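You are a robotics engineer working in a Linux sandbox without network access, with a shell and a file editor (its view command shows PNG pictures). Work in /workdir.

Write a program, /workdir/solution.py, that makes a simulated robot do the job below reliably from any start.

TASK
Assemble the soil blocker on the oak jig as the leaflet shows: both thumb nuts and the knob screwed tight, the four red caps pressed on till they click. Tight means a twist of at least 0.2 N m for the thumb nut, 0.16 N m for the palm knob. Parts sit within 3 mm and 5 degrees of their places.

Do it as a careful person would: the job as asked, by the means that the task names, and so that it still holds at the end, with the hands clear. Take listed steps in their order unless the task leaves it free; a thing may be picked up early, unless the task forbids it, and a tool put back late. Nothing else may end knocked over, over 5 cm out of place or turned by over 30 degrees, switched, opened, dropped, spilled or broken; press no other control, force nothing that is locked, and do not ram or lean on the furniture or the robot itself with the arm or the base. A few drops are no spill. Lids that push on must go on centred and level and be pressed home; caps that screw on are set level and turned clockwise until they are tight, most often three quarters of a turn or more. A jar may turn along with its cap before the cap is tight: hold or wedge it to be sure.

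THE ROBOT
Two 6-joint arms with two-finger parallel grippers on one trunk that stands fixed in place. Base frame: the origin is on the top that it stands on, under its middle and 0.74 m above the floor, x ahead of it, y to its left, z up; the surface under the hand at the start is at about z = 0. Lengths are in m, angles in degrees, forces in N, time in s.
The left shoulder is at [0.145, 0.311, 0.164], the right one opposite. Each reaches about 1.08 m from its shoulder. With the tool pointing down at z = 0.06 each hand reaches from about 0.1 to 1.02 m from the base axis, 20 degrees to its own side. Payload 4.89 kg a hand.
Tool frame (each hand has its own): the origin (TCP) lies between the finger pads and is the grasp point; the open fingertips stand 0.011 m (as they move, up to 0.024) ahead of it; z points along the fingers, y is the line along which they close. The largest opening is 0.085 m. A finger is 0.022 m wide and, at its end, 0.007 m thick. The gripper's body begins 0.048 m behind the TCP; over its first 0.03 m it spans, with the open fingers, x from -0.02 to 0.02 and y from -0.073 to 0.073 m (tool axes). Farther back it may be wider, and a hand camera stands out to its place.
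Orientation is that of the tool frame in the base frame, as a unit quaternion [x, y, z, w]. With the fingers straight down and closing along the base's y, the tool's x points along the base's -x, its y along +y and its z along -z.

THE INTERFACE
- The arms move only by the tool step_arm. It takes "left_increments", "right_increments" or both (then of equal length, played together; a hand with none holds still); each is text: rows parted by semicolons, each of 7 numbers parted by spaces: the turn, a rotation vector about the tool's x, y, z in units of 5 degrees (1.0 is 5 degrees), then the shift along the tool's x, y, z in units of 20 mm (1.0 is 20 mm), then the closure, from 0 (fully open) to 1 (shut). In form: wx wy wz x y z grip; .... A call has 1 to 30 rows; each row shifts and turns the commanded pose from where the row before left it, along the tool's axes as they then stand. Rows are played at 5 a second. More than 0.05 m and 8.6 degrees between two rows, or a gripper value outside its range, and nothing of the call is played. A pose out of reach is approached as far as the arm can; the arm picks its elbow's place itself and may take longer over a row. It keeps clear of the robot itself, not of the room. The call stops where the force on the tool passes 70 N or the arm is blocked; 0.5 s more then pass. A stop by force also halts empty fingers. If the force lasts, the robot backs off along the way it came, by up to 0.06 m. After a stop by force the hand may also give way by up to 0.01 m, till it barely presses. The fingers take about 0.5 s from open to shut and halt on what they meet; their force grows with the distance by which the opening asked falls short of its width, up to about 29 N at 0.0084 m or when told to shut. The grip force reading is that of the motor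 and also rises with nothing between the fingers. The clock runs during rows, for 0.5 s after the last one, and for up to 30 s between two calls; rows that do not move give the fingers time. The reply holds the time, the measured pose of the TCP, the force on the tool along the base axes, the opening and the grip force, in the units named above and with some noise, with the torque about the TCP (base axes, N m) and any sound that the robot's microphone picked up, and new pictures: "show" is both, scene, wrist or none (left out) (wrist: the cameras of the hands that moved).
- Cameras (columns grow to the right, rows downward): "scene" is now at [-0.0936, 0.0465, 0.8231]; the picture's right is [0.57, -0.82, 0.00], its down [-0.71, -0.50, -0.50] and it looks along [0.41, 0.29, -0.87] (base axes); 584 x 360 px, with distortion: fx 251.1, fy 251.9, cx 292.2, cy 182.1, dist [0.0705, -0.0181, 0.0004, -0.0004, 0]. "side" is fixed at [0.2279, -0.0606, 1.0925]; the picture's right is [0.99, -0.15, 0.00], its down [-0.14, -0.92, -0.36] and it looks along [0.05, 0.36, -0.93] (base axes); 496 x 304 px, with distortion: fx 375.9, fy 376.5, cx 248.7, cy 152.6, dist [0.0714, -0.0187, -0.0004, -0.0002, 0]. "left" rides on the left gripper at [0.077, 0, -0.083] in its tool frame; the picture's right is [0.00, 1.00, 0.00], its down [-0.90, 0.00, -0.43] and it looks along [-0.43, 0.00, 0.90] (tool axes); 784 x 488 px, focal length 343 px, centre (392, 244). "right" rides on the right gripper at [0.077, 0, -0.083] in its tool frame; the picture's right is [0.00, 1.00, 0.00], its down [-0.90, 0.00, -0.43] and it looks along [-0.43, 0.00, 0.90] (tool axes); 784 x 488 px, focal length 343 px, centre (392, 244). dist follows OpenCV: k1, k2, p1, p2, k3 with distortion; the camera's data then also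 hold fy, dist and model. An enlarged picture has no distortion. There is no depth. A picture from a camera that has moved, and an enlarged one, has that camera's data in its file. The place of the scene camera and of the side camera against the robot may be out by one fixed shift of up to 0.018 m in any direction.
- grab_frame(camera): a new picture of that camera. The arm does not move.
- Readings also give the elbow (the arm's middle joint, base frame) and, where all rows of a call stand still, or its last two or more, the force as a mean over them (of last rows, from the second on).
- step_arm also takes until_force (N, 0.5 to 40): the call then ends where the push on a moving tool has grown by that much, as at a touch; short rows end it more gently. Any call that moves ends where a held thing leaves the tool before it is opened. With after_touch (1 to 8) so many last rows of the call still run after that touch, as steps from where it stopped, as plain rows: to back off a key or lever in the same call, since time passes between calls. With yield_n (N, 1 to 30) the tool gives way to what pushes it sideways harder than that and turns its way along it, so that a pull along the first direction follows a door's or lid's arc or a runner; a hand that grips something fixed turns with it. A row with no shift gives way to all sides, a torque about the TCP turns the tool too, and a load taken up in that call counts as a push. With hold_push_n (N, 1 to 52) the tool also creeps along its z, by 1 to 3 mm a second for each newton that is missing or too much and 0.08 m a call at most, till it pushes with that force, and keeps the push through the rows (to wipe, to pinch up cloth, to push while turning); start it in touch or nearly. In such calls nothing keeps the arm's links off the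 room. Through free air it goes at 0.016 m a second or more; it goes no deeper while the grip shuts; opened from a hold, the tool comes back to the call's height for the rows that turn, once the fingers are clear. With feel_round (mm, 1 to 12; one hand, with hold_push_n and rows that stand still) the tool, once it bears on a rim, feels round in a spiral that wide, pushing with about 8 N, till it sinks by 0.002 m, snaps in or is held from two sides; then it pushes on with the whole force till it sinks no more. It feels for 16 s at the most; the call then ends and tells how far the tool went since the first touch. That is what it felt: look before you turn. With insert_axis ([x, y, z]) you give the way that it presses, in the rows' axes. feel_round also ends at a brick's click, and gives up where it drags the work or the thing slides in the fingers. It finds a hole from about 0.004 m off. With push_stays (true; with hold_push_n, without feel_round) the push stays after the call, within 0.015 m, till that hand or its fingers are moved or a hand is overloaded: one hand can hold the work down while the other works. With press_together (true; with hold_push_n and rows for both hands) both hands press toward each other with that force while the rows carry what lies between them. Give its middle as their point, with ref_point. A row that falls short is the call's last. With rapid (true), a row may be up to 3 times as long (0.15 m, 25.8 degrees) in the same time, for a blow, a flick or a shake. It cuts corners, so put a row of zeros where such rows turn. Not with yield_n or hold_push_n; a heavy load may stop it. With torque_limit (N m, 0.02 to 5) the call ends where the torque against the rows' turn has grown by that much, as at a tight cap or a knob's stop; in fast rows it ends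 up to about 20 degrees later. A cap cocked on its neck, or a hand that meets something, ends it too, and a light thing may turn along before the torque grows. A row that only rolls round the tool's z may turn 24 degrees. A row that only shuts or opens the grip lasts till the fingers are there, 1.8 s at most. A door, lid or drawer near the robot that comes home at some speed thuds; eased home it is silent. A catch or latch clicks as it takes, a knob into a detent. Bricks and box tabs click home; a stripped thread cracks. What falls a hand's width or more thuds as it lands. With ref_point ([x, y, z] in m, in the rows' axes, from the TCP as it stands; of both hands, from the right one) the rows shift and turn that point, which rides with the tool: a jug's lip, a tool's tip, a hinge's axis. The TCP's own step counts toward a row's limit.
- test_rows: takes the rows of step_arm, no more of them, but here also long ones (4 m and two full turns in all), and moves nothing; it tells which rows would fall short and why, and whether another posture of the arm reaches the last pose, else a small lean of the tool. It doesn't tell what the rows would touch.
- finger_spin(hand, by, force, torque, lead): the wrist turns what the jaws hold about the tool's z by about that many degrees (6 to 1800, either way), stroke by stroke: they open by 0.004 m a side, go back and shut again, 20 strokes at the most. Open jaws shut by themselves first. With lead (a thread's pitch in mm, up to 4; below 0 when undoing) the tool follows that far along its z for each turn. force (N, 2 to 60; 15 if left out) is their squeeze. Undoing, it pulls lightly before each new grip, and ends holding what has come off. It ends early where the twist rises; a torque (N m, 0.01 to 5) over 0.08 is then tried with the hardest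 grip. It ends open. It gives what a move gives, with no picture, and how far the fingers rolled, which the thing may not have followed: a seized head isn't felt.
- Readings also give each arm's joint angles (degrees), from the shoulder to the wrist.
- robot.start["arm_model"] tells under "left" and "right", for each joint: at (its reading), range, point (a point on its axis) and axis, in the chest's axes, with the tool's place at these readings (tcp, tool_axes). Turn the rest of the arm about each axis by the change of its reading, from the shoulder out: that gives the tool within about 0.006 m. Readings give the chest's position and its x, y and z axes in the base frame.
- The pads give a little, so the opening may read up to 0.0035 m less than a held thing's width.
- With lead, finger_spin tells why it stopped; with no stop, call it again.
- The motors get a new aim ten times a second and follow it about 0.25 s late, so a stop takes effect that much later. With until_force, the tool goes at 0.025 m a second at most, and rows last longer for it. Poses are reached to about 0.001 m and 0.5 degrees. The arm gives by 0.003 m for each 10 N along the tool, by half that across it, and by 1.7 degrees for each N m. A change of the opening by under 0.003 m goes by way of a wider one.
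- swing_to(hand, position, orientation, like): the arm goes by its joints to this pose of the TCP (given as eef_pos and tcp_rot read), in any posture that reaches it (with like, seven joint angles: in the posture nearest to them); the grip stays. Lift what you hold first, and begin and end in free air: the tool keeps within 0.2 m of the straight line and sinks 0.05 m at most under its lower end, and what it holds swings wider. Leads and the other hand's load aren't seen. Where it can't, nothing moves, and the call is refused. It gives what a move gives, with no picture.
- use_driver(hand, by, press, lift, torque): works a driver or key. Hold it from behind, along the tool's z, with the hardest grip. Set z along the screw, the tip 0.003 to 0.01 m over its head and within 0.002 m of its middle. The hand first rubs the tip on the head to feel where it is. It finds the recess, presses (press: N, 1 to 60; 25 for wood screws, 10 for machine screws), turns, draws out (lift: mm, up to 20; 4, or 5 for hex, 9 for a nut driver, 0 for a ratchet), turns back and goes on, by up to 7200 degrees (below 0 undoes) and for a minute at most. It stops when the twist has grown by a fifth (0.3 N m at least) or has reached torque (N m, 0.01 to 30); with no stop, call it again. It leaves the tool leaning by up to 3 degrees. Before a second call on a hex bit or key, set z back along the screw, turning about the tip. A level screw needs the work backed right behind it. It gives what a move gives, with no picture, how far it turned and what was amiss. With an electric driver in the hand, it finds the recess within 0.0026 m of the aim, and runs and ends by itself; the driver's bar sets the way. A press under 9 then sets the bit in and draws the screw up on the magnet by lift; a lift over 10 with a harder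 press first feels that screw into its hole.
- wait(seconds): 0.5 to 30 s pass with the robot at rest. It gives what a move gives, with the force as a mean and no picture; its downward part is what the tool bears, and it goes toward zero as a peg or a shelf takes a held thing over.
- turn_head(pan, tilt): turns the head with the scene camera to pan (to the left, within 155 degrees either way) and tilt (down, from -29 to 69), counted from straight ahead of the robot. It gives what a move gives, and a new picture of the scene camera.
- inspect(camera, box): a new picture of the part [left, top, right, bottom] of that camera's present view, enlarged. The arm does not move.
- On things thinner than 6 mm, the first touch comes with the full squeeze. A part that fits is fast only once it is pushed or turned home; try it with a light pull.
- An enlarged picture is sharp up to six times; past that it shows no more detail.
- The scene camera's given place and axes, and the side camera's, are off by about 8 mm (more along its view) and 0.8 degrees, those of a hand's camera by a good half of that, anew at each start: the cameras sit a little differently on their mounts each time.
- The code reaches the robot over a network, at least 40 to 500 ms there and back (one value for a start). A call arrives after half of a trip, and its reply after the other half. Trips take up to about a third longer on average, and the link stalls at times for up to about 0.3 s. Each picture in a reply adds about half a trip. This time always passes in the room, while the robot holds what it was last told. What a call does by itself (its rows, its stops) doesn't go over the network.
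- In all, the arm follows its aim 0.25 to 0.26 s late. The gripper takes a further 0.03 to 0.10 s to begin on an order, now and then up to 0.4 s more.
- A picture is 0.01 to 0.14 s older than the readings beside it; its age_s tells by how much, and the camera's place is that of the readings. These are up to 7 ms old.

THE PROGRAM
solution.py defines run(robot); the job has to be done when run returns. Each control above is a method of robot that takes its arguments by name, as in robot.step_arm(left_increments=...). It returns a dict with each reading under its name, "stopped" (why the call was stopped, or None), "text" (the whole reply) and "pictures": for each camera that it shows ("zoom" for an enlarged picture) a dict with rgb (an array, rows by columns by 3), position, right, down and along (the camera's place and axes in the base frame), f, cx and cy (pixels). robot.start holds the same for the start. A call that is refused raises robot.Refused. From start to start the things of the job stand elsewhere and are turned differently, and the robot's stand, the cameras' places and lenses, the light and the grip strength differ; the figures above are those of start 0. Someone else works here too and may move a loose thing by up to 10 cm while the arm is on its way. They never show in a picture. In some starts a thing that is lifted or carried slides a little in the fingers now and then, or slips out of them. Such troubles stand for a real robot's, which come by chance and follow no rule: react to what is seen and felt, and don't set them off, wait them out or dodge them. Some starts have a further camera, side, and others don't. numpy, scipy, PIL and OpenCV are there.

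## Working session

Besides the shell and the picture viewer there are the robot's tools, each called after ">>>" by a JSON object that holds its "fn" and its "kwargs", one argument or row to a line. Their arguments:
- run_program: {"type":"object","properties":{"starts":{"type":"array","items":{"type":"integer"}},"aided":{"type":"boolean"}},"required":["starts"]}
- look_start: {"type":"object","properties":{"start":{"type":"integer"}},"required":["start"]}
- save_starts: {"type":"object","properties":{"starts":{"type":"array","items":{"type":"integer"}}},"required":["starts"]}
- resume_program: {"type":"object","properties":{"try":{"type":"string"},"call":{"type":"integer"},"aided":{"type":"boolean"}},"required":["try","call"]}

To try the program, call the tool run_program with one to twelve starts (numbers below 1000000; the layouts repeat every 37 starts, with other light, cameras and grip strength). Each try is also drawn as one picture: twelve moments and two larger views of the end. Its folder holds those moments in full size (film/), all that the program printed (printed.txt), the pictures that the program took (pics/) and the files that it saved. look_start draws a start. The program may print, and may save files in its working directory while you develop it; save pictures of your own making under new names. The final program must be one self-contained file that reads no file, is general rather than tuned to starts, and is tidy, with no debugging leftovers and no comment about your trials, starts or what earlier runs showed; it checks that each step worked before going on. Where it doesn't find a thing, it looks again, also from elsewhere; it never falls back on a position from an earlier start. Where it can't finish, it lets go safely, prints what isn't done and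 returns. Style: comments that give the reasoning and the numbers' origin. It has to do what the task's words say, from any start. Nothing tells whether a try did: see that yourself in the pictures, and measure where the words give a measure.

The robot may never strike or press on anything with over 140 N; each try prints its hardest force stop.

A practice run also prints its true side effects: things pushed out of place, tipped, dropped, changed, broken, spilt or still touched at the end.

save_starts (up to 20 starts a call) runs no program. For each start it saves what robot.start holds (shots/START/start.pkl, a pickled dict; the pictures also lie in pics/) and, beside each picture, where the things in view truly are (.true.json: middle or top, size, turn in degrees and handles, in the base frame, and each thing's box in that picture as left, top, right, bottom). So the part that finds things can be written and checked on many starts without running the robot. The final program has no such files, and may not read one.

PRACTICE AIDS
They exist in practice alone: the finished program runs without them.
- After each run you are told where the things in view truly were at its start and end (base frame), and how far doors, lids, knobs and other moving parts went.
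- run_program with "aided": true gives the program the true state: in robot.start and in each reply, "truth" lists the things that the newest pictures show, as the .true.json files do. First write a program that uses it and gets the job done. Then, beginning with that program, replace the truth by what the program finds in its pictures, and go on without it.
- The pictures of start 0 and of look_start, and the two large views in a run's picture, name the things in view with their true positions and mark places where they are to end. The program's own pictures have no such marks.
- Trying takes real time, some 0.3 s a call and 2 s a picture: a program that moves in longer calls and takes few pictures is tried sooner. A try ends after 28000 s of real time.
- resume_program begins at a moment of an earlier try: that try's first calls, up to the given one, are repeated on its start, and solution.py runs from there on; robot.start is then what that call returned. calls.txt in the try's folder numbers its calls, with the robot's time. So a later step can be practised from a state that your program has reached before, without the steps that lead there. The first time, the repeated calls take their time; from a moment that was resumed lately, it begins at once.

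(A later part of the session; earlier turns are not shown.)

```bash
cd /workdir && sed -n 1,420p src/i_job.py
```

```text
# --------------------------------------------------------------------- job
# TCP place, yaw and lean. They cover the bench, from angles that differ enough
# to calibrate the camera's mount, with the fingertips over the ejectors' rods.
SURVEY = [((0.545, 0.50, 0.24), 0, 25), ((0.38, 0.47, 0.22), 0, 15), ((0.40, 0.44, 0.24), 80, 0),
          ((0.40, 0.42, 0.24), 165, -10), ((0.46, 0.27, 0.26), 90, 15), ((0.52, 0.24, 0.26), 0, 25),
          ((0.28, 0.15, 0.21), 0, 18), ((0.27, 0.05, 0.23), -40, 30), ((0.30, 0.17, 0.22), -90, 10),
          ((0.40, 0.36, 0.24), -90, 5)]
# Yaw and lean for looks at one place from several sides, best first.
SIDES = [(0, 25), (-80, 0), (80, 0), (0, -10), (0, 55), (-80, 45), (60, 45), (-40, 25), (40, 25)]
HEADROOM = 0.048  # kept over the bench on the way; the parts' stands and pegs are lower
# Where a part that was caught on its way down is aimed next (mm). The joints' error
# is new each time and larger than the camera's, so the first tries all aim true.
NUDGES = [(0, 0)] * 4 + [(1, 0), (-1, 0), (0, 1), (0, -1), (1.5, 1.5), (-1.5, -1.5), (1.5, -1.5), (-1.5, 1.5)]


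class Stuck(Exception):
    """Trying again would not help."""


class Job:
    def __init__(self, robot):
        self.robot, self.hand = robot, Hand(robot)
        self.jig, self.backdrop = None, None
        self.stands = []
        self.loose = {part: [] for part in PARTS}
        self.fitted = {part: [] for part in PARTS}
        self.done = {part: 0 for part in PARTS}
        self.spare = None      # where the mould stood: a free place on the bench
        self.last_seen = None  # where a part was when it went missing
        self.failed = []       # grips that did not work on the present part

    def things(self, but=None):
        known = itertools.chain([EASEL, self.jig], *self.fitted.values(), *self.loose.values())
        return [thing for thing in known if thing and thing is not but]

    def obstacles(self, but=None):
        return self.things(but) + self.stands

    # ---- going about

    def travel(self, goal, by=()):
        """Go to the goal over all things, if possible by way of the given poses."""
        hand, room = self.hand, Room(self.obstacles())
        floor = HEADROOM - SAG * bool(hand.load)
        doubtful = []
        for way in [by] * bool(by) + [[], [MIDWAY]]:
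            poses = room.route([hand.aim, *way, goal], hand.width, floor, hand.load)
            if poses and hand.can_follow(poses):
                return hand.follow(poses)
            doubtful = doubtful or poses
        if not doubtful:
            raise Setback("there is no clear way for the arm")
        hand.follow(doubtful)  # the arm keeps clear of the robot by itself, and may still arrive

    def carry_to(self, goal):
        """Take a part round the jig's end and along its far side, rather than over the blocker."""
        jig, corner = self.jig.pose, -0.17
        start, end = jig.inv().carry(np.array([self.hand.aim.p, goal.p]))[:, 0]
        stops = [corner, end] if start < corner else [end]
        self.travel(goal, [goal.shifted(jig.R @ [along - end, -0.085, 0]) for along in stops])

    def stand_to_look(self, pose):
        """Go to the pose, or as far over it as things require. False if the arm can't."""
        rise = max(Room(self.things()).lift(pose, self.hand.width, 0.015, HEADROOM), 0)
        if (rise > 0.15 or wrist_joints(pose, spare=2) is None
                or not self.hand.reaches(pose.shifted(rise * UP))):
            return False
        self.travel(pose.shifted(rise * UP))
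        return True

    def looks_at(self, point, distance, count, take):
        """Pictures of a place from `count` sides, each made by take()."""
        views = []
        for side in SIDES:
            if len(views) < count and self.stand_to_look(vantage(point, distance, *side)):
                views.append(take())
        return views

    # ---- finding things

    def survey(self):
        """Calibrate the camera, and find the jig and the parts."""
        hand, views, offsets = self.hand, [], []
        # The right arm cannot reach the jig; it moves 0.29 m out of the left one's way.
        self.robot.step_arm(right_increments=";".join(["0 0 0 0.5 -2 0 0"] * 7))
        for place, yaw, lean in SURVEY:
            hand.move(Pose(place, down(yaw, lean)))
            views.append(hand.look())
            offsets.append(views[-1].tool.p - hand.pose.p)
        hand.bias = np.mean(offsets, axis=0)
        for view in views:
            view.correct(hand.mount, hand.bias)
        hand.mount = calibrate_mount(views)
        for view in views:
            view.correct(hand.mount, hand.bias)
        for more in ([], *SIDES[1:3]):
            if more and self.stand_to_look(vantage(np.array([0.3, 0.4, 0]), 0.4, *more)):
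                views.append(hand.look())
            found = self.spot(JIG, [lying(JIG, 0)], views, BENCH, 1, level=True)
            if found:
                break
        else:
            raise Setback("the jig was not found")
        self.jig = found[0]
        self.jig.pose = Pose([*self.jig.pose.p[:2], 0], spin(self.jig.pose.yaw % np.pi))
        self.take_stock(views, BENCH)
        self.backdrop = Backdrop(views, self.things())
        self.place_stands()

    def place_stands(self):
        """The stands look like the bench, but the parts on them tell where they are."""
        middle = {shape: np.mean([thing.pose.p for thing in self.loose[part]], axis=0)
                  for shape, part in PART.items() if not self.missing(part)}
        places = []
        if CAP in middle and SPRING in middle:
            along = middle[SPRING] - middle[CAP]
            places.append((TRAY, middle[CAP], np.arctan2(along[1], along[0])))
        if EJECTOR in middle:
            places.append((RACK, middle[EJECTOR], self.loose[PART[EJECTOR]][0].pose.yaw))
        if GUIDE_BAR in middle and PRESS_BAR in middle:
            places.append((TRESTLE, (middle[GUIDE_BAR] + middle[PRESS_BAR]) / 2,
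                           self.loose[PART[GUIDE_BAR]][0].pose.yaw))
        self.stands = [Thing(shape, Pose(p, spin(yaw)).at_height(0)) for shape, p, yaw in places]

    def spot(self, shape, lies, views, area, count, level):
        """Up to `count` things of this shape in the views, where no known thing is."""
        slack = (4, 4, 3, 0, 0, 4) if level else (4, 4, 5, 5, 5, 5)
        known, found = self.things(), []

        def free(thing):
            return all((other.gap(thing.skin) < 0.001).mean() < 0.3 for other in known + found)

        guesses = [pose for lie in lies for _, pose in scan(shape, lie, views, area, count + 9)
                   if free(Thing(shape, pose))]
        fits = [fit(shape, pose, views, slack, among=known) for pose in guesses]
        for pose, _ in sorted((f for f in fits if f[1] > SEEN), key=lambda f: -f[1]):
            if len(found) < count and free(Thing(shape, pose)) and colours_agree(shape, pose, views):
                found.append(Thing(shape, pose))
        return found

    def missing(self, part):
        return part.count - len(self.fitted[part]) - len(self.loose[part])

    def take_stock(self, views, area):
        """Forget the parts that have gone from the area, and look for missing ones on their stands."""
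        def gone(thing):
            inside = all(low < at < high for at, (low, high) in zip(thing.middle, area))
            return inside and fit(thing.shape, thing.pose, views, (2, 2, 2, 1, 1, 2),
                                  among=self.things(but=thing))[1] < 0.7 * thing.sure

        for things in self.loose.values():
            things[:] = [thing for thing in things if not gone(thing)]
        for part in PARTS:
            if self.missing(part):
                lie = lying(part.shape, 0, part.rest)
                self.loose[part] += self.spot(part.shape, [lie], views, area, self.missing(part), level=True)

    def examine(self, part, thing, lump=None, earlier=()):
        """Fix all six freedoms of a thing from close by, and make it the next to be
        taken. False if it is not there. With a lump, its pose is not known yet."""
        shape, hand, loose = part.shape, self.hand, self.loose[part]
        loose[:] = [thing] + [other for other in loose if other is not thing]
        frame = thing.corners if lump is None else lump.mean(0) + shape.size * block(1.5, 1.5, -0.7, 0.7)
        large = shape.size > 0.06
        views = self.looks_at(thing.middle, 0.16 + shape.size / 3, 5 if large else 3,
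                              lambda: hand.look_at(frame))
        guesses = [thing.pose] + poses_about(thing.middle if lump is None else lump.mean(0), part)
        among = self.things(but=thing)
        if lump is not None:
            views += [view for view in earlier if large and view.shows(lump).mean() > 0.7]
            if views and shape is EJECTOR:
                guesses += Streaks(views).ejectors(lump)
            elif views and large:
                lies = [lying(shape, tilt) for tilt in part.lies]
                guesses += self.backdrop.fill(lump, shape, lies, views, among)
        thing.pose, quality = recognise(part, guesses, views, among) if views else (None, 0)
        thing.sure = np.clip(0.65 * quality, FAINT, SEEN)
        if quality < 1.5 * FAINT:
            loose.remove(thing)
        return thing in loose

    def find(self, part, views, area):
        """Whether one more such part is found in these views of the area."""
        shape, before = part.shape, list(self.loose[part])
        self.take_stock(views, area)
        if any(self.examine(part, thing) for thing in list(self.loose[part]) if thing not in before):
            return True
        # The views carve out a lump about twice as large as the part.
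        volume = 2 * sum(piece.hull.volume for piece in shape.solids) / VOXEL ** 3
        lumps = self.backdrop.lumps(views, self.things())
        for lump in sorted(lumps, key=lambda lump: abs(np.log(len(lump) / volume)))[:3]:
            # Till more is known, the hand keeps clear of it as if it stood upright.
            upright = Pose([*lump.mean(0)[:2], max(lump[:, 2].min() - 0.01, 0)])
            if self.examine(part, Thing(shape, upright), lump, views):
                return True
        # What lies on or before the blocker stands out from no plain wood; its edges may show it.
        floors = [0, 0.008, 0.015, 0.02]
        if area is not BENCH and self.jig.gap(self.last_seen[None] * [1, 1, 0])[0] < 0.08:
            floors += [RIM if self.fitted[PART[MOULD]] else 0.066]
            floors += [PART[bar].seat + 0.01 for bar in (GUIDE_BAR, PRESS_BAR) if self.fitted[PART[bar]]]
        lies = [lying(shape, tilt, floor) for tilt in part.lies for floor in floors]
        return any(self.examine(part, thing) for thing in self.spot(shape, lies, views, area, 3, level=False))

    def search(self, part):
        """Look for a missing part: round where it was last, then over the whole bench."""
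        hand, views = self.hand, []
        if self.last_seen is not None:
            # Someone may have moved it by 0.1 m, and one that falls may roll farther.
            area = [(max(low, at - 0.17), min(high, at + 0.17))
                    for at, (low, high) in zip(self.last_seen, BENCH)]
            views += self.looks_at(np.r_[np.mean(area, axis=1), 0], 0.33, 4, hand.look)
            found, self.last_seen = views and self.find(part, views, area), None
            if found:
                return
        for turn in (0, -40):  # the second round looks behind what hid it in the first
            views = views[:4] + [hand.look() for place, yaw, lean in SURVEY
                                 if self.stand_to_look(Pose(place, down(yaw + turn, lean)))]
            if self.find(part, views, BENCH) or self.loose[part]:
                return
        raise Stuck(f"a {part.shape.name} is nowhere to be seen")

    # ---- taking hold

    def goals(self, part, thing, seat):
        """Lists of poses that a thing could go to next, best first: its seat, or the
        spare place, upright or lying so that the next grip gets it further."""
        onward = [seat]
        yield onward
        for tilt in part.lies[:2]:
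            there = [Thing(part.shape, pose) for pose in self.spare_seats(part, tilt, thing)]
            poses = [laid.pose for laid in there if choose_grip(
                part, laid, onward, self.obstacles(but=thing) + [laid], self.hand.reaches)]
            yield poses
            onward = onward + poses

    def take(self, part, seat):
        """Pick up a loose part so that it can go to the seat."""
        for _ in range(6):
            if not self.loose[part] or self.last_seen is not None:
                self.search(part)
            thing = self.loose[part][0]
            for seats in self.goals(part, thing, seat):
                grip = seats and choose_grip(part, thing, seats, self.obstacles(), self.hand.reaches,
                                             self.failed, firm=seat in seats)
                if grip:
                    break
            else:  # taking the others first may make room, and a new look may help
                self.loose[part].append(self.loose[part].pop(0))
                if len(self.loose[part]) == 1:
                    self.lose(part, thing)
                raise Setback("it lies where the hand cannot take it")
            if self.close_in(part, thing, grip) and self.pick(part, thing, grip):
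                if seat in seats:
                    return grip
                self.set_down(part, seats)
        raise Setback("it could not be brought into the hand")

    def close_in(self, part, thing, grip):
        """Hover over the grip and look again. False if the grip has to be planned anew."""
        hand = self.hand
        hand.open_to(grip.opening)
        self.travel(grip.tool.shifted(max(0.035, 0.35 * part.shape.size) * UP))
        pose, quality = fit_along(part.shape, thing.pose, [hand.look_at(thing.corners)],
                                  (4, 4, 0.1, 0.3, 0.3, 4), among=self.things(but=thing))
        if not quality > thing.sure:
            self.lose(part, thing)
            return False
        change = pose @ thing.pose.inv()
        moved = np.linalg.norm(change.carry(thing.corners) - thing.corners, axis=1).max()
        thing.pose, grip.tool = pose, change @ grip.tool
        return moved < 0.002

    def lose(self, part, thing):
        self.loose[part].remove(thing)
        self.last_seen = thing.middle

    def pick(self, part, thing, grip):
        """Grip and lift the thing. False if it slid and was put back."""
        hand = self.hand
        hand.settle(grip.tool.shifted((part.sink + 0.014) * UP), within=0.0008)
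        hand.lower_to(grip.tool.p[2], force=5)
        if hand.pose.p[2] < grip.tool.p[2] + max(0.002, grip.kind[-1] - 0.002):
            hand.shut()
        # The pads give, so the opening reads up to 3.5 mm under the part's width.
        if not -0.0035 < hand.width - part.width < 0.002:
            hand.open_to(grip.opening)
            hand.move(hand.aim.shifted(0.04 * UP), step=0.015)
            self.failed.append(grip)
            self.lose(part, thing)
            raise Setback("the fingers did not get round it")
        self.loose[part].remove(thing)
        # The pads centre the part; along them it stays where it was.
        spot = grip.held.at(*grip.spot)
        miss = hand.pose.R.T @ (grip.tool.at(*spot) - hand.pose.at(*spot))
        grip.held = grip.held.shifted(miss * [1, 0, 1])
        hand.load = Thing(part.shape, grip.held)
        if part.shape is MOULD and self.spare is None:
            self.spare = Pose(thing.pose.p, spin(thing.pose.yaw)).at_height(0)
        hand.move(hand.aim.shifted(0.03 * UP), step=0.012)
        if self.still_held(part, grip):
            return True
        hand.lower_to(grip.tool.p[2], force=3)
        self.failed.append(grip)
        self.put_by(part, thing)
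        return False

    def still_held(self, part, grip):
        """See how the part sits in the fingers now. False if it has to be gripped anew."""
        hand, load = self.hand, self.hand.load
        view = hand.look_at(hand.pose.carry(load.corners))
        pivot = grip.held.at(*grip.spot)
        # Between flat pads it can slide along them, swing about their normal and
        # spin. One picture shows a small slide's depth or a small part's swing poorly.
        swings = (0, 7, -7, 15, -15) if load.shape.size > 0.1 else (0,)
        slides = [slide for slide in (0, 0.007, 0.013, 0.019, 0.026) if slide < load.shape.size / 2]

        def refit(slide, swing):
            held = grip.held.turned(pivot, Rot.from_euler("y", swing, degrees=True).as_matrix())
            pose = (view.tool @ held).shifted(-slide * UP)
            slack = (2, 0.3, 2 if slide else 0.1, 0.3, 3 if swings[1:] else 0.1, 3)
            return fit(load.shape, pose, [view], slack, frame=Pose(pose.at(*grip.spot), pose.R))

        pose, quality = refit(0, 0)
        if not quality > 0.85:
            # One of so many others may fit a little better by chance, so it has to win by 0.12.
            others = [refit(*change) for change in itertools.product(slides, swings)]
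            pose, quality = best_fit([(pose, quality + 0.12)] + others)
        if quality < FAINT + 0.12:
            return False
        load.pose = view.tool.inv() @ pose
        return (np.linalg.norm(load.pose.at(*grip.spot) - pivot) < max(0.004, 0.9 * part.sink)
                and np.degrees(np.linalg.norm(turn_between(load.pose.R, grip.held.R))) < 6)

    # ---- putting down

    def spare_seats(self, part, tilt, but=None):
        """The ways to lay a part at this tilt on or by the spare place, clear of all else."""
        if self.spare is None:
            return []
        # The pads are wider than a cap: when it is laid on its side, their corners touch first.
        lie = lying(part.shape, tilt, 0.009 * (part.shape is CAP and tilt > 0))
        lie = lie.shifted(-lie.at(*part.shape.middle) * [1, 1, 0])
        obstacles, seats = self.obstacles(but), []
        for yaw in np.radians(np.arange(0, 360 if tilt else part.shape.period or 1, 45)):
            for shift in itertools.product((0, 0.07, -0.07), (0, 0.03, -0.03), (0,)):
                pose = self.spare @ Pose(shift, spin(yaw)) @ lie
                skin = pose.carry(part.shape.skin)
                beyond = skin[(abs(self.spare.inv().carry(skin)[:, :2]) > (0.14, 0.035)).any(1)]
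                if (self.backdrop.plain_under(beyond)
                        and all(other.gap(skin).min() > 0.006 for other in obstacles)):
                    seats.append(pose)
                    break
        return seats

    def set_down(self, part, seats):
        """Put the held part on the bench by touch and let go of it there."""
        hand = self.hand
        load = hand.load
        seat, _ = choose_seat(part, load.pose, seats, self.obstacles(), hand.reaches)
        if seat is None:  # as it hangs, in line with the spare place
            hanging = hand.aim @ load.pose
            turn = wrap(self.spare.yaw - hanging.yaw, np.pi) * (part.shape.period == 180)
            seat = Pose(self.spare.p, spin(turn) @ hanging.R) @ Pose(-part.shape.middle)
            seat = seat.shifted(-seat.carry(load.shape.corners)[:, 2].min() * UP)
        tool = seat @ load.pose.inv()
        self.travel(tool.shifted(HEADROOM * UP))
        hand.lower_to(tool.p[2] - 0.005, force=3)
        self.put_by(part, Thing(part.shape, hand.pose @ load.pose))

    def put_by(self, part, thing):
        """Let go of a thing on the bench, and see how it has come to rest."""
        middle = thing.middle
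        self.leave(part)
        if not self.examine(part, thing):
            self.last_seen = middle

    def leave(self, part):
        hand = self.hand
        hand.open_to(part.release)
        hand.move(hand.aim.shifted(0.03 * UP), step=0.012)

    def insert(self, part, grip, seat):
        """Carry the held part to its seat and lower it till it rests there."""
        hand = self.hand
        resting = seat.p[2] + part.thread
        gates = [gate + 0.004 for gate in part.gates]
        twin, _ = choose_seat(part, hand.load.pose, [seat], self.things(), hand.reaches)
        if twin is None:
            raise Setback("the hand cannot bring it to its seat")
        self.carry_to(twin.at_height(gates[0] + SAG) @ hand.load.pose.inv())
        for nudge in NUDGES:
            if not self.still_held(part, grip):
                raise Setback("it has slid in the fingers")
            held = hand.load.pose
            try:
                if self.thread_on(part, twin.shifted(np.r_[nudge, 0] * MM), gates, resting):
                    return Thing(part.shape, (hand.pose @ held).at_height(resting))
            except Dropped:  # from here it may well fall onto its seat, which is checked next
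                return Thing(part.shape, twin.at_height(resting))
            hand.move(hand.aim.shifted((gates[0] + 0.006 - hand.pose.at(*held.p)[2]) * UP), step=0.01)
        raise Setback("it does not go onto its seat")

    def thread_on(self, part, aim, gates, resting):
        """Lower the held part past the gates. False if it is caught on the way."""
        hand, held = self.hand, self.hand.load.pose
        length = part.shape.size / 2 if part.shape.period == 180 else 0.0
        for gate, below in zip(gates, gates[1:] + [resting - 0.006]):
            hand.settle(aim.at_height(gate) @ held.inv(), part.play, held.p, length)
            if hand.lower_to((aim.at_height(below) @ held.inv()).p[2], force=part.push,
                             step=0.0015 if part.thread else 0.003):
                # What is caught at a gate stops at least 4 mm too high.
                return (hand.pose.at(*held.p)[2] < min(resting + 0.004, (resting + gates[-1] - 0.004) / 2)
                        or part.shape is CAP and hand.clicked)
        return part.shape is CAP and hand.clicked

    # ---- the assembly

    def measure(self, shape, pose, slack, but=None):
        """The pose of something on the jig, seen from above it; None if it is not there."""
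        thing = Thing(shape, pose)
```

```bash
cd /workdir && sed -n 420,640p src/i_job.py
```

```text
        thing = Thing(shape, pose)
        over = vantage(self.jig.pose.at(0, 0, 0.12), 0.26, *SIDES[0])
        for stand in [over] + [vantage(thing.middle, 0.2 + shape.size / 3, *side) for side in SIDES[:3]]:
            if np.linalg.norm(stand.p - self.hand.aim.p) < 0.001 or self.stand_to_look(stand):
                among = [] if shape is ROD else self.things(but)
                found, quality = fit(shape, pose, [self.hand.look_at(thing.corners)], slack, among=among)
                if quality > SEEN:
                    return found
        return None

    def remeasure(self, thing):
        """Follow a fitted part's play on the jig. False if it cannot be seen there."""
        level = Pose(thing.pose.p, spin(thing.pose.yaw))
        pose = self.measure(thing.shape, level, (2, 2, 0.3, 0, 0, 2), but=thing)
        thing.pose = pose.at_height(level.p[2]) if pose else level
        return pose is not None

    def rod(self, k):
        """Where the tip of the k-th rod is; the rods have 1 to 2 mm of play."""
        ejector = self.fitted[PART[EJECTOR]][k]
        pose = self.measure(ROD, ejector.pose, (2, 2, 0.3, 0, 0, 0))
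        if pose:
            ejector.pose = Pose([*pose.p[:2], ejector.pose.p[2]], ejector.pose.R)
        return ejector.pose.p

    def seat(self, part, k):
        """Where the k-th part of this kind belongs, measured on what it goes onto."""
        shape, height = part.shape, part.seat
        if shape is MOULD:
            return self.jig.pose.at_height(height)
        if shape in (SPRING, CAP):
            return Pose(self.rod(k)).at_height(height)
        if shape is PRESS_BAR:
            tips = np.array([self.rod(i) for i in range(4)])
            along = CELLS @ tips
            return Pose(tips.mean(0), spin(np.arctan2(along[1], along[0]))).at_height(height)
        base = self.fitted[PART[PRESS_BAR if shape is KNOB else MOULD]][0]
        self.remeasure(base)
        frame = Pose(base.pose.p, spin(self.jig.pose.yaw + wrap(base.pose.yaw - self.jig.pose.yaw, np.pi)))
        along = {EJECTOR: CELLS, NUT: (STUD, -STUD)}.get(shape, (0,))[k] * MM
        return Pose(frame.at(along, 0, 0), frame.R).at_height(height)

    def fit_part(self, part, k):
        """Bring the k-th part of this kind onto its seat and let go of it."""
        hand = self.hand
        seat = self.seat(part, k)
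        grip = self.take(part, seat)
        hand.clicked = False
        self.fitted[part].append(self.insert(part, grip, seat))
        if part.shape is CAP and hand.load and not hand.clicked:
            hand.feel(-0.008 * UP, force=12, step=0.001)  # the fingers hold it up to 17 N
        self.leave(part)

    def press_home(self, cap):
        """Press on a cap with the shut fingertips till it clicks or is all the way down."""
        hand = self.hand
        hand.shut()
        top = cap.pose.at(0, 0, 0.015)
        for lean, yaw in itertools.product((0, 15, 30), (-90, 0)):
            tool = grip_pose(top, down(yaw, lean), 0, 0)
            if wrist_joints(tool) is not None and hand.reaches(tool):
                break
        self.travel(tool.shifted(0.02 * UP))
        hand.lower_to(tool.p[2] - 0.008, force=25, step=0.002)
        home = hand.clicked or hand.pose.p[2] < tool.p[2] + 0.0015
        hand.move(hand.aim.shifted(0.03 * UP), step=0.012)
        if not home:
            raise Setback("it does not click")

    def strokes(self, part, thing):
        """The lean, and the first and last yaw, of the widest turning stroke
        that the rods leave room for."""
        room = Room(self.things(but=thing))
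        point = thing.pose.at_height(part.seat).at(*part.spots[0])

        def tool(yaw, lean):
            return grip_pose(point, down(yaw, lean), part.width, part.sink)

        for margin, lean in itertools.product((0.002, 0.001), (part.turning, part.turning + 10)):
            yaws = np.arange(-90, 61, 3)
            free = [wrist_joints(tool(yaw, lean), spare=0.5) is not None
                    and room.lift(tool(yaw, lean), part.release, margin, 0) <= 0 for yaw in yaws]
            labels, count = ndimage.label(free)
            arc = max((list(yaws[labels == k + 1]) for k in range(count)), key=len, default=[])
            for end in (0, -1):
                while arc and not self.hand.reaches(tool(arc[end], lean)):
                    del arc[end]
            # The nut has eight flats, and only they give the pads enough hold:
            # a stroke of over 45 degrees always meets a pair.
            if arc and arc[-1] - arc[0] > 47:
                return lean, arc[-1], arc[0]
        raise Setback("there is no room to turn it")

    def tighten(self, part, thing):
        """Screw the part down stroke by stroke, till the wrist feels that it is tight."""
        hand = self.hand
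        lean, first, last = self.strokes(part, thing)
        centre = thing.pose.p.copy()
        ajar = 1 - part.release / FULL_OPEN

        def tool(yaw):
            point = centre + part.spots[0] - part.pitch * (first - yaw) / 360 * UP
            return grip_pose(point, down(yaw, lean), part.width, part.sink)

        def arc(end, step, closure):
            start = angles(hand.aim.R)[0]
            yaws = np.linspace(start, end, int(np.ceil(abs(end - start) / step)) + 1)[1:]
            return [(tool(yaw), closure) for yaw in yaws]

        def twist():
            return hand.moment[2] + np.cross(hand.pose.p - centre, hand.force)[2]

        def recentre():
            # The stud's push on the pads shows where the true axis is: the arm gives 0.15 mm a newton.
            normal = hand.pose.R[:, 1]
            centre[:2] += 0.00007 * (hand.force @ normal) * normal[:2]

        hand.open_to(part.release)
        middle = tool((first + last) / 2)
        self.travel(middle.shifted((part.sink + 0.02) * UP))
        if hand.lower_to(middle.p[2], force=5):
            hand.move(hand.aim.shifted(0.03 * UP), step=0.012)
            raise Setback("the fingers did not get round it")
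        peaks, tight = [0.0], False
        while not tight and len(peaks) < (part.thread / part.pitch + 4) * 360 / (first - last) + 8:
            hand.play([(hand.aim, ajar)] + arc(first, 8, ajar))
            hand.shut()
            if abs(hand.width - part.width) > 0.004:
                break
            recentre()
            running = peaks[-1] < 0.6 * part.tight
            if running and hand.play(arc(last, 7, 1.0), still=2, torque_limit=0.8 * part.tight):
                twists = [twist()]
            else:  # once it rises the twist is read at rest, every 3 degrees
                twists = [0.0]
                for row in arc(last, 3, 1.0):
                    hand.play([row], still=2)
                    twists.append(twist())
                    if twists[-1] > 1.5 * part.tight:
                        break
            peaks.append(max(twists))
            # A reading errs by 0.02 N m. Where the pads slip at little over what
            # is asked, it takes more strokes to be sure of having passed it.
            tight = any(sum(peak > share * part.tight for peak in peaks) >= count
                        for count, share in ((2, 1.35), (4, 1.2), (8, 1.1)))
            recentre()
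            centre[2] = max(part.seat, centre[2] - part.pitch * (first - angles(hand.aim.R)[0]) / 360)
        self.leave(part)
        thing.pose = Pose(centre, thing.pose.R)
        if not tight:
            raise Setback("it does not get tight")

    def step(self, part, k):
        """One part, from its stand to fast on the blocker."""
        hand, fitted = self.hand, self.fitted[part]
        if len(fitted) == k:
            self.fit_part(part, k)
        thing = fitted[k]
        if part.shape is EJECTOR:
            there = self.measure(ROD, thing.pose, (2, 2, 0.3, 0, 0, 0))
        else:
            there = self.remeasure(thing)
        if not there:
            self.last_seen = fitted.pop().middle
            raise Setback("it is not on its seat")
        if part.thread:
            self.tighten(part, thing)
        if part.shape is CAP and not hand.clicked:
            self.press_home(thing)

    def attempt(self, part, k):
        """One try at a step; after a setback the hand is left empty and clear."""
        hand = self.hand
        try:
            try:
                self.step(part, k)
                return True
            except (Setback, self.robot.Refused) as setback:
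                print(f"{part.shape.name} {k + 1}: {setback}")
                if hand.load:
                    self.set_down(part, self.spare_seats(part, part.lies[0]))
        except Dropped:
            print(f"{part.shape.name} {k + 1}: it slipped from the fingers")
            if len(self.fitted[part]) == k:
                self.last_seen = hand.pose.p
            self.leave(part)
        return False

    def assemble(self):
        self.survey()
        for part in PARTS:
            for k in range(self.done[part], part.count):
                self.failed = []
                if not any(self.attempt(part, k) for _ in range(8)):
                    raise Stuck(f"eight tries at {part.shape.name} {k + 1} have failed")
                self.done[part] += 1

    def stand_clear(self):
        """Lower whatever is still held till it rests on something, let go and rise."""
        hand = self.hand
        if hand.load:
            load, hand.load = hand.load, None
            hand.feel((-0.005 - hand.pose.carry(load.corners)[:, 2].min()) * UP, force=3)
        hand.open_to(min(hand.width + 0.01, FULL_OPEN))
        hand.play([(pose, hand.closure) for pose in line(hand.aim, hand.aim.at_height(0.34), step=0.015)])


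def run(robot):
    job = Job(robot)
    try:
        job.assemble()
    except Exception as reason:  # whatever it is, the hand has to let go and the rest be told
        print(f"stopped: {reason!r}")
    for part in PARTS:
        if job.done[part] < part.count:
            print(f"not done: {part.count - job.done[part]} x {part.shape.name}")
    job.stand_clear()
```

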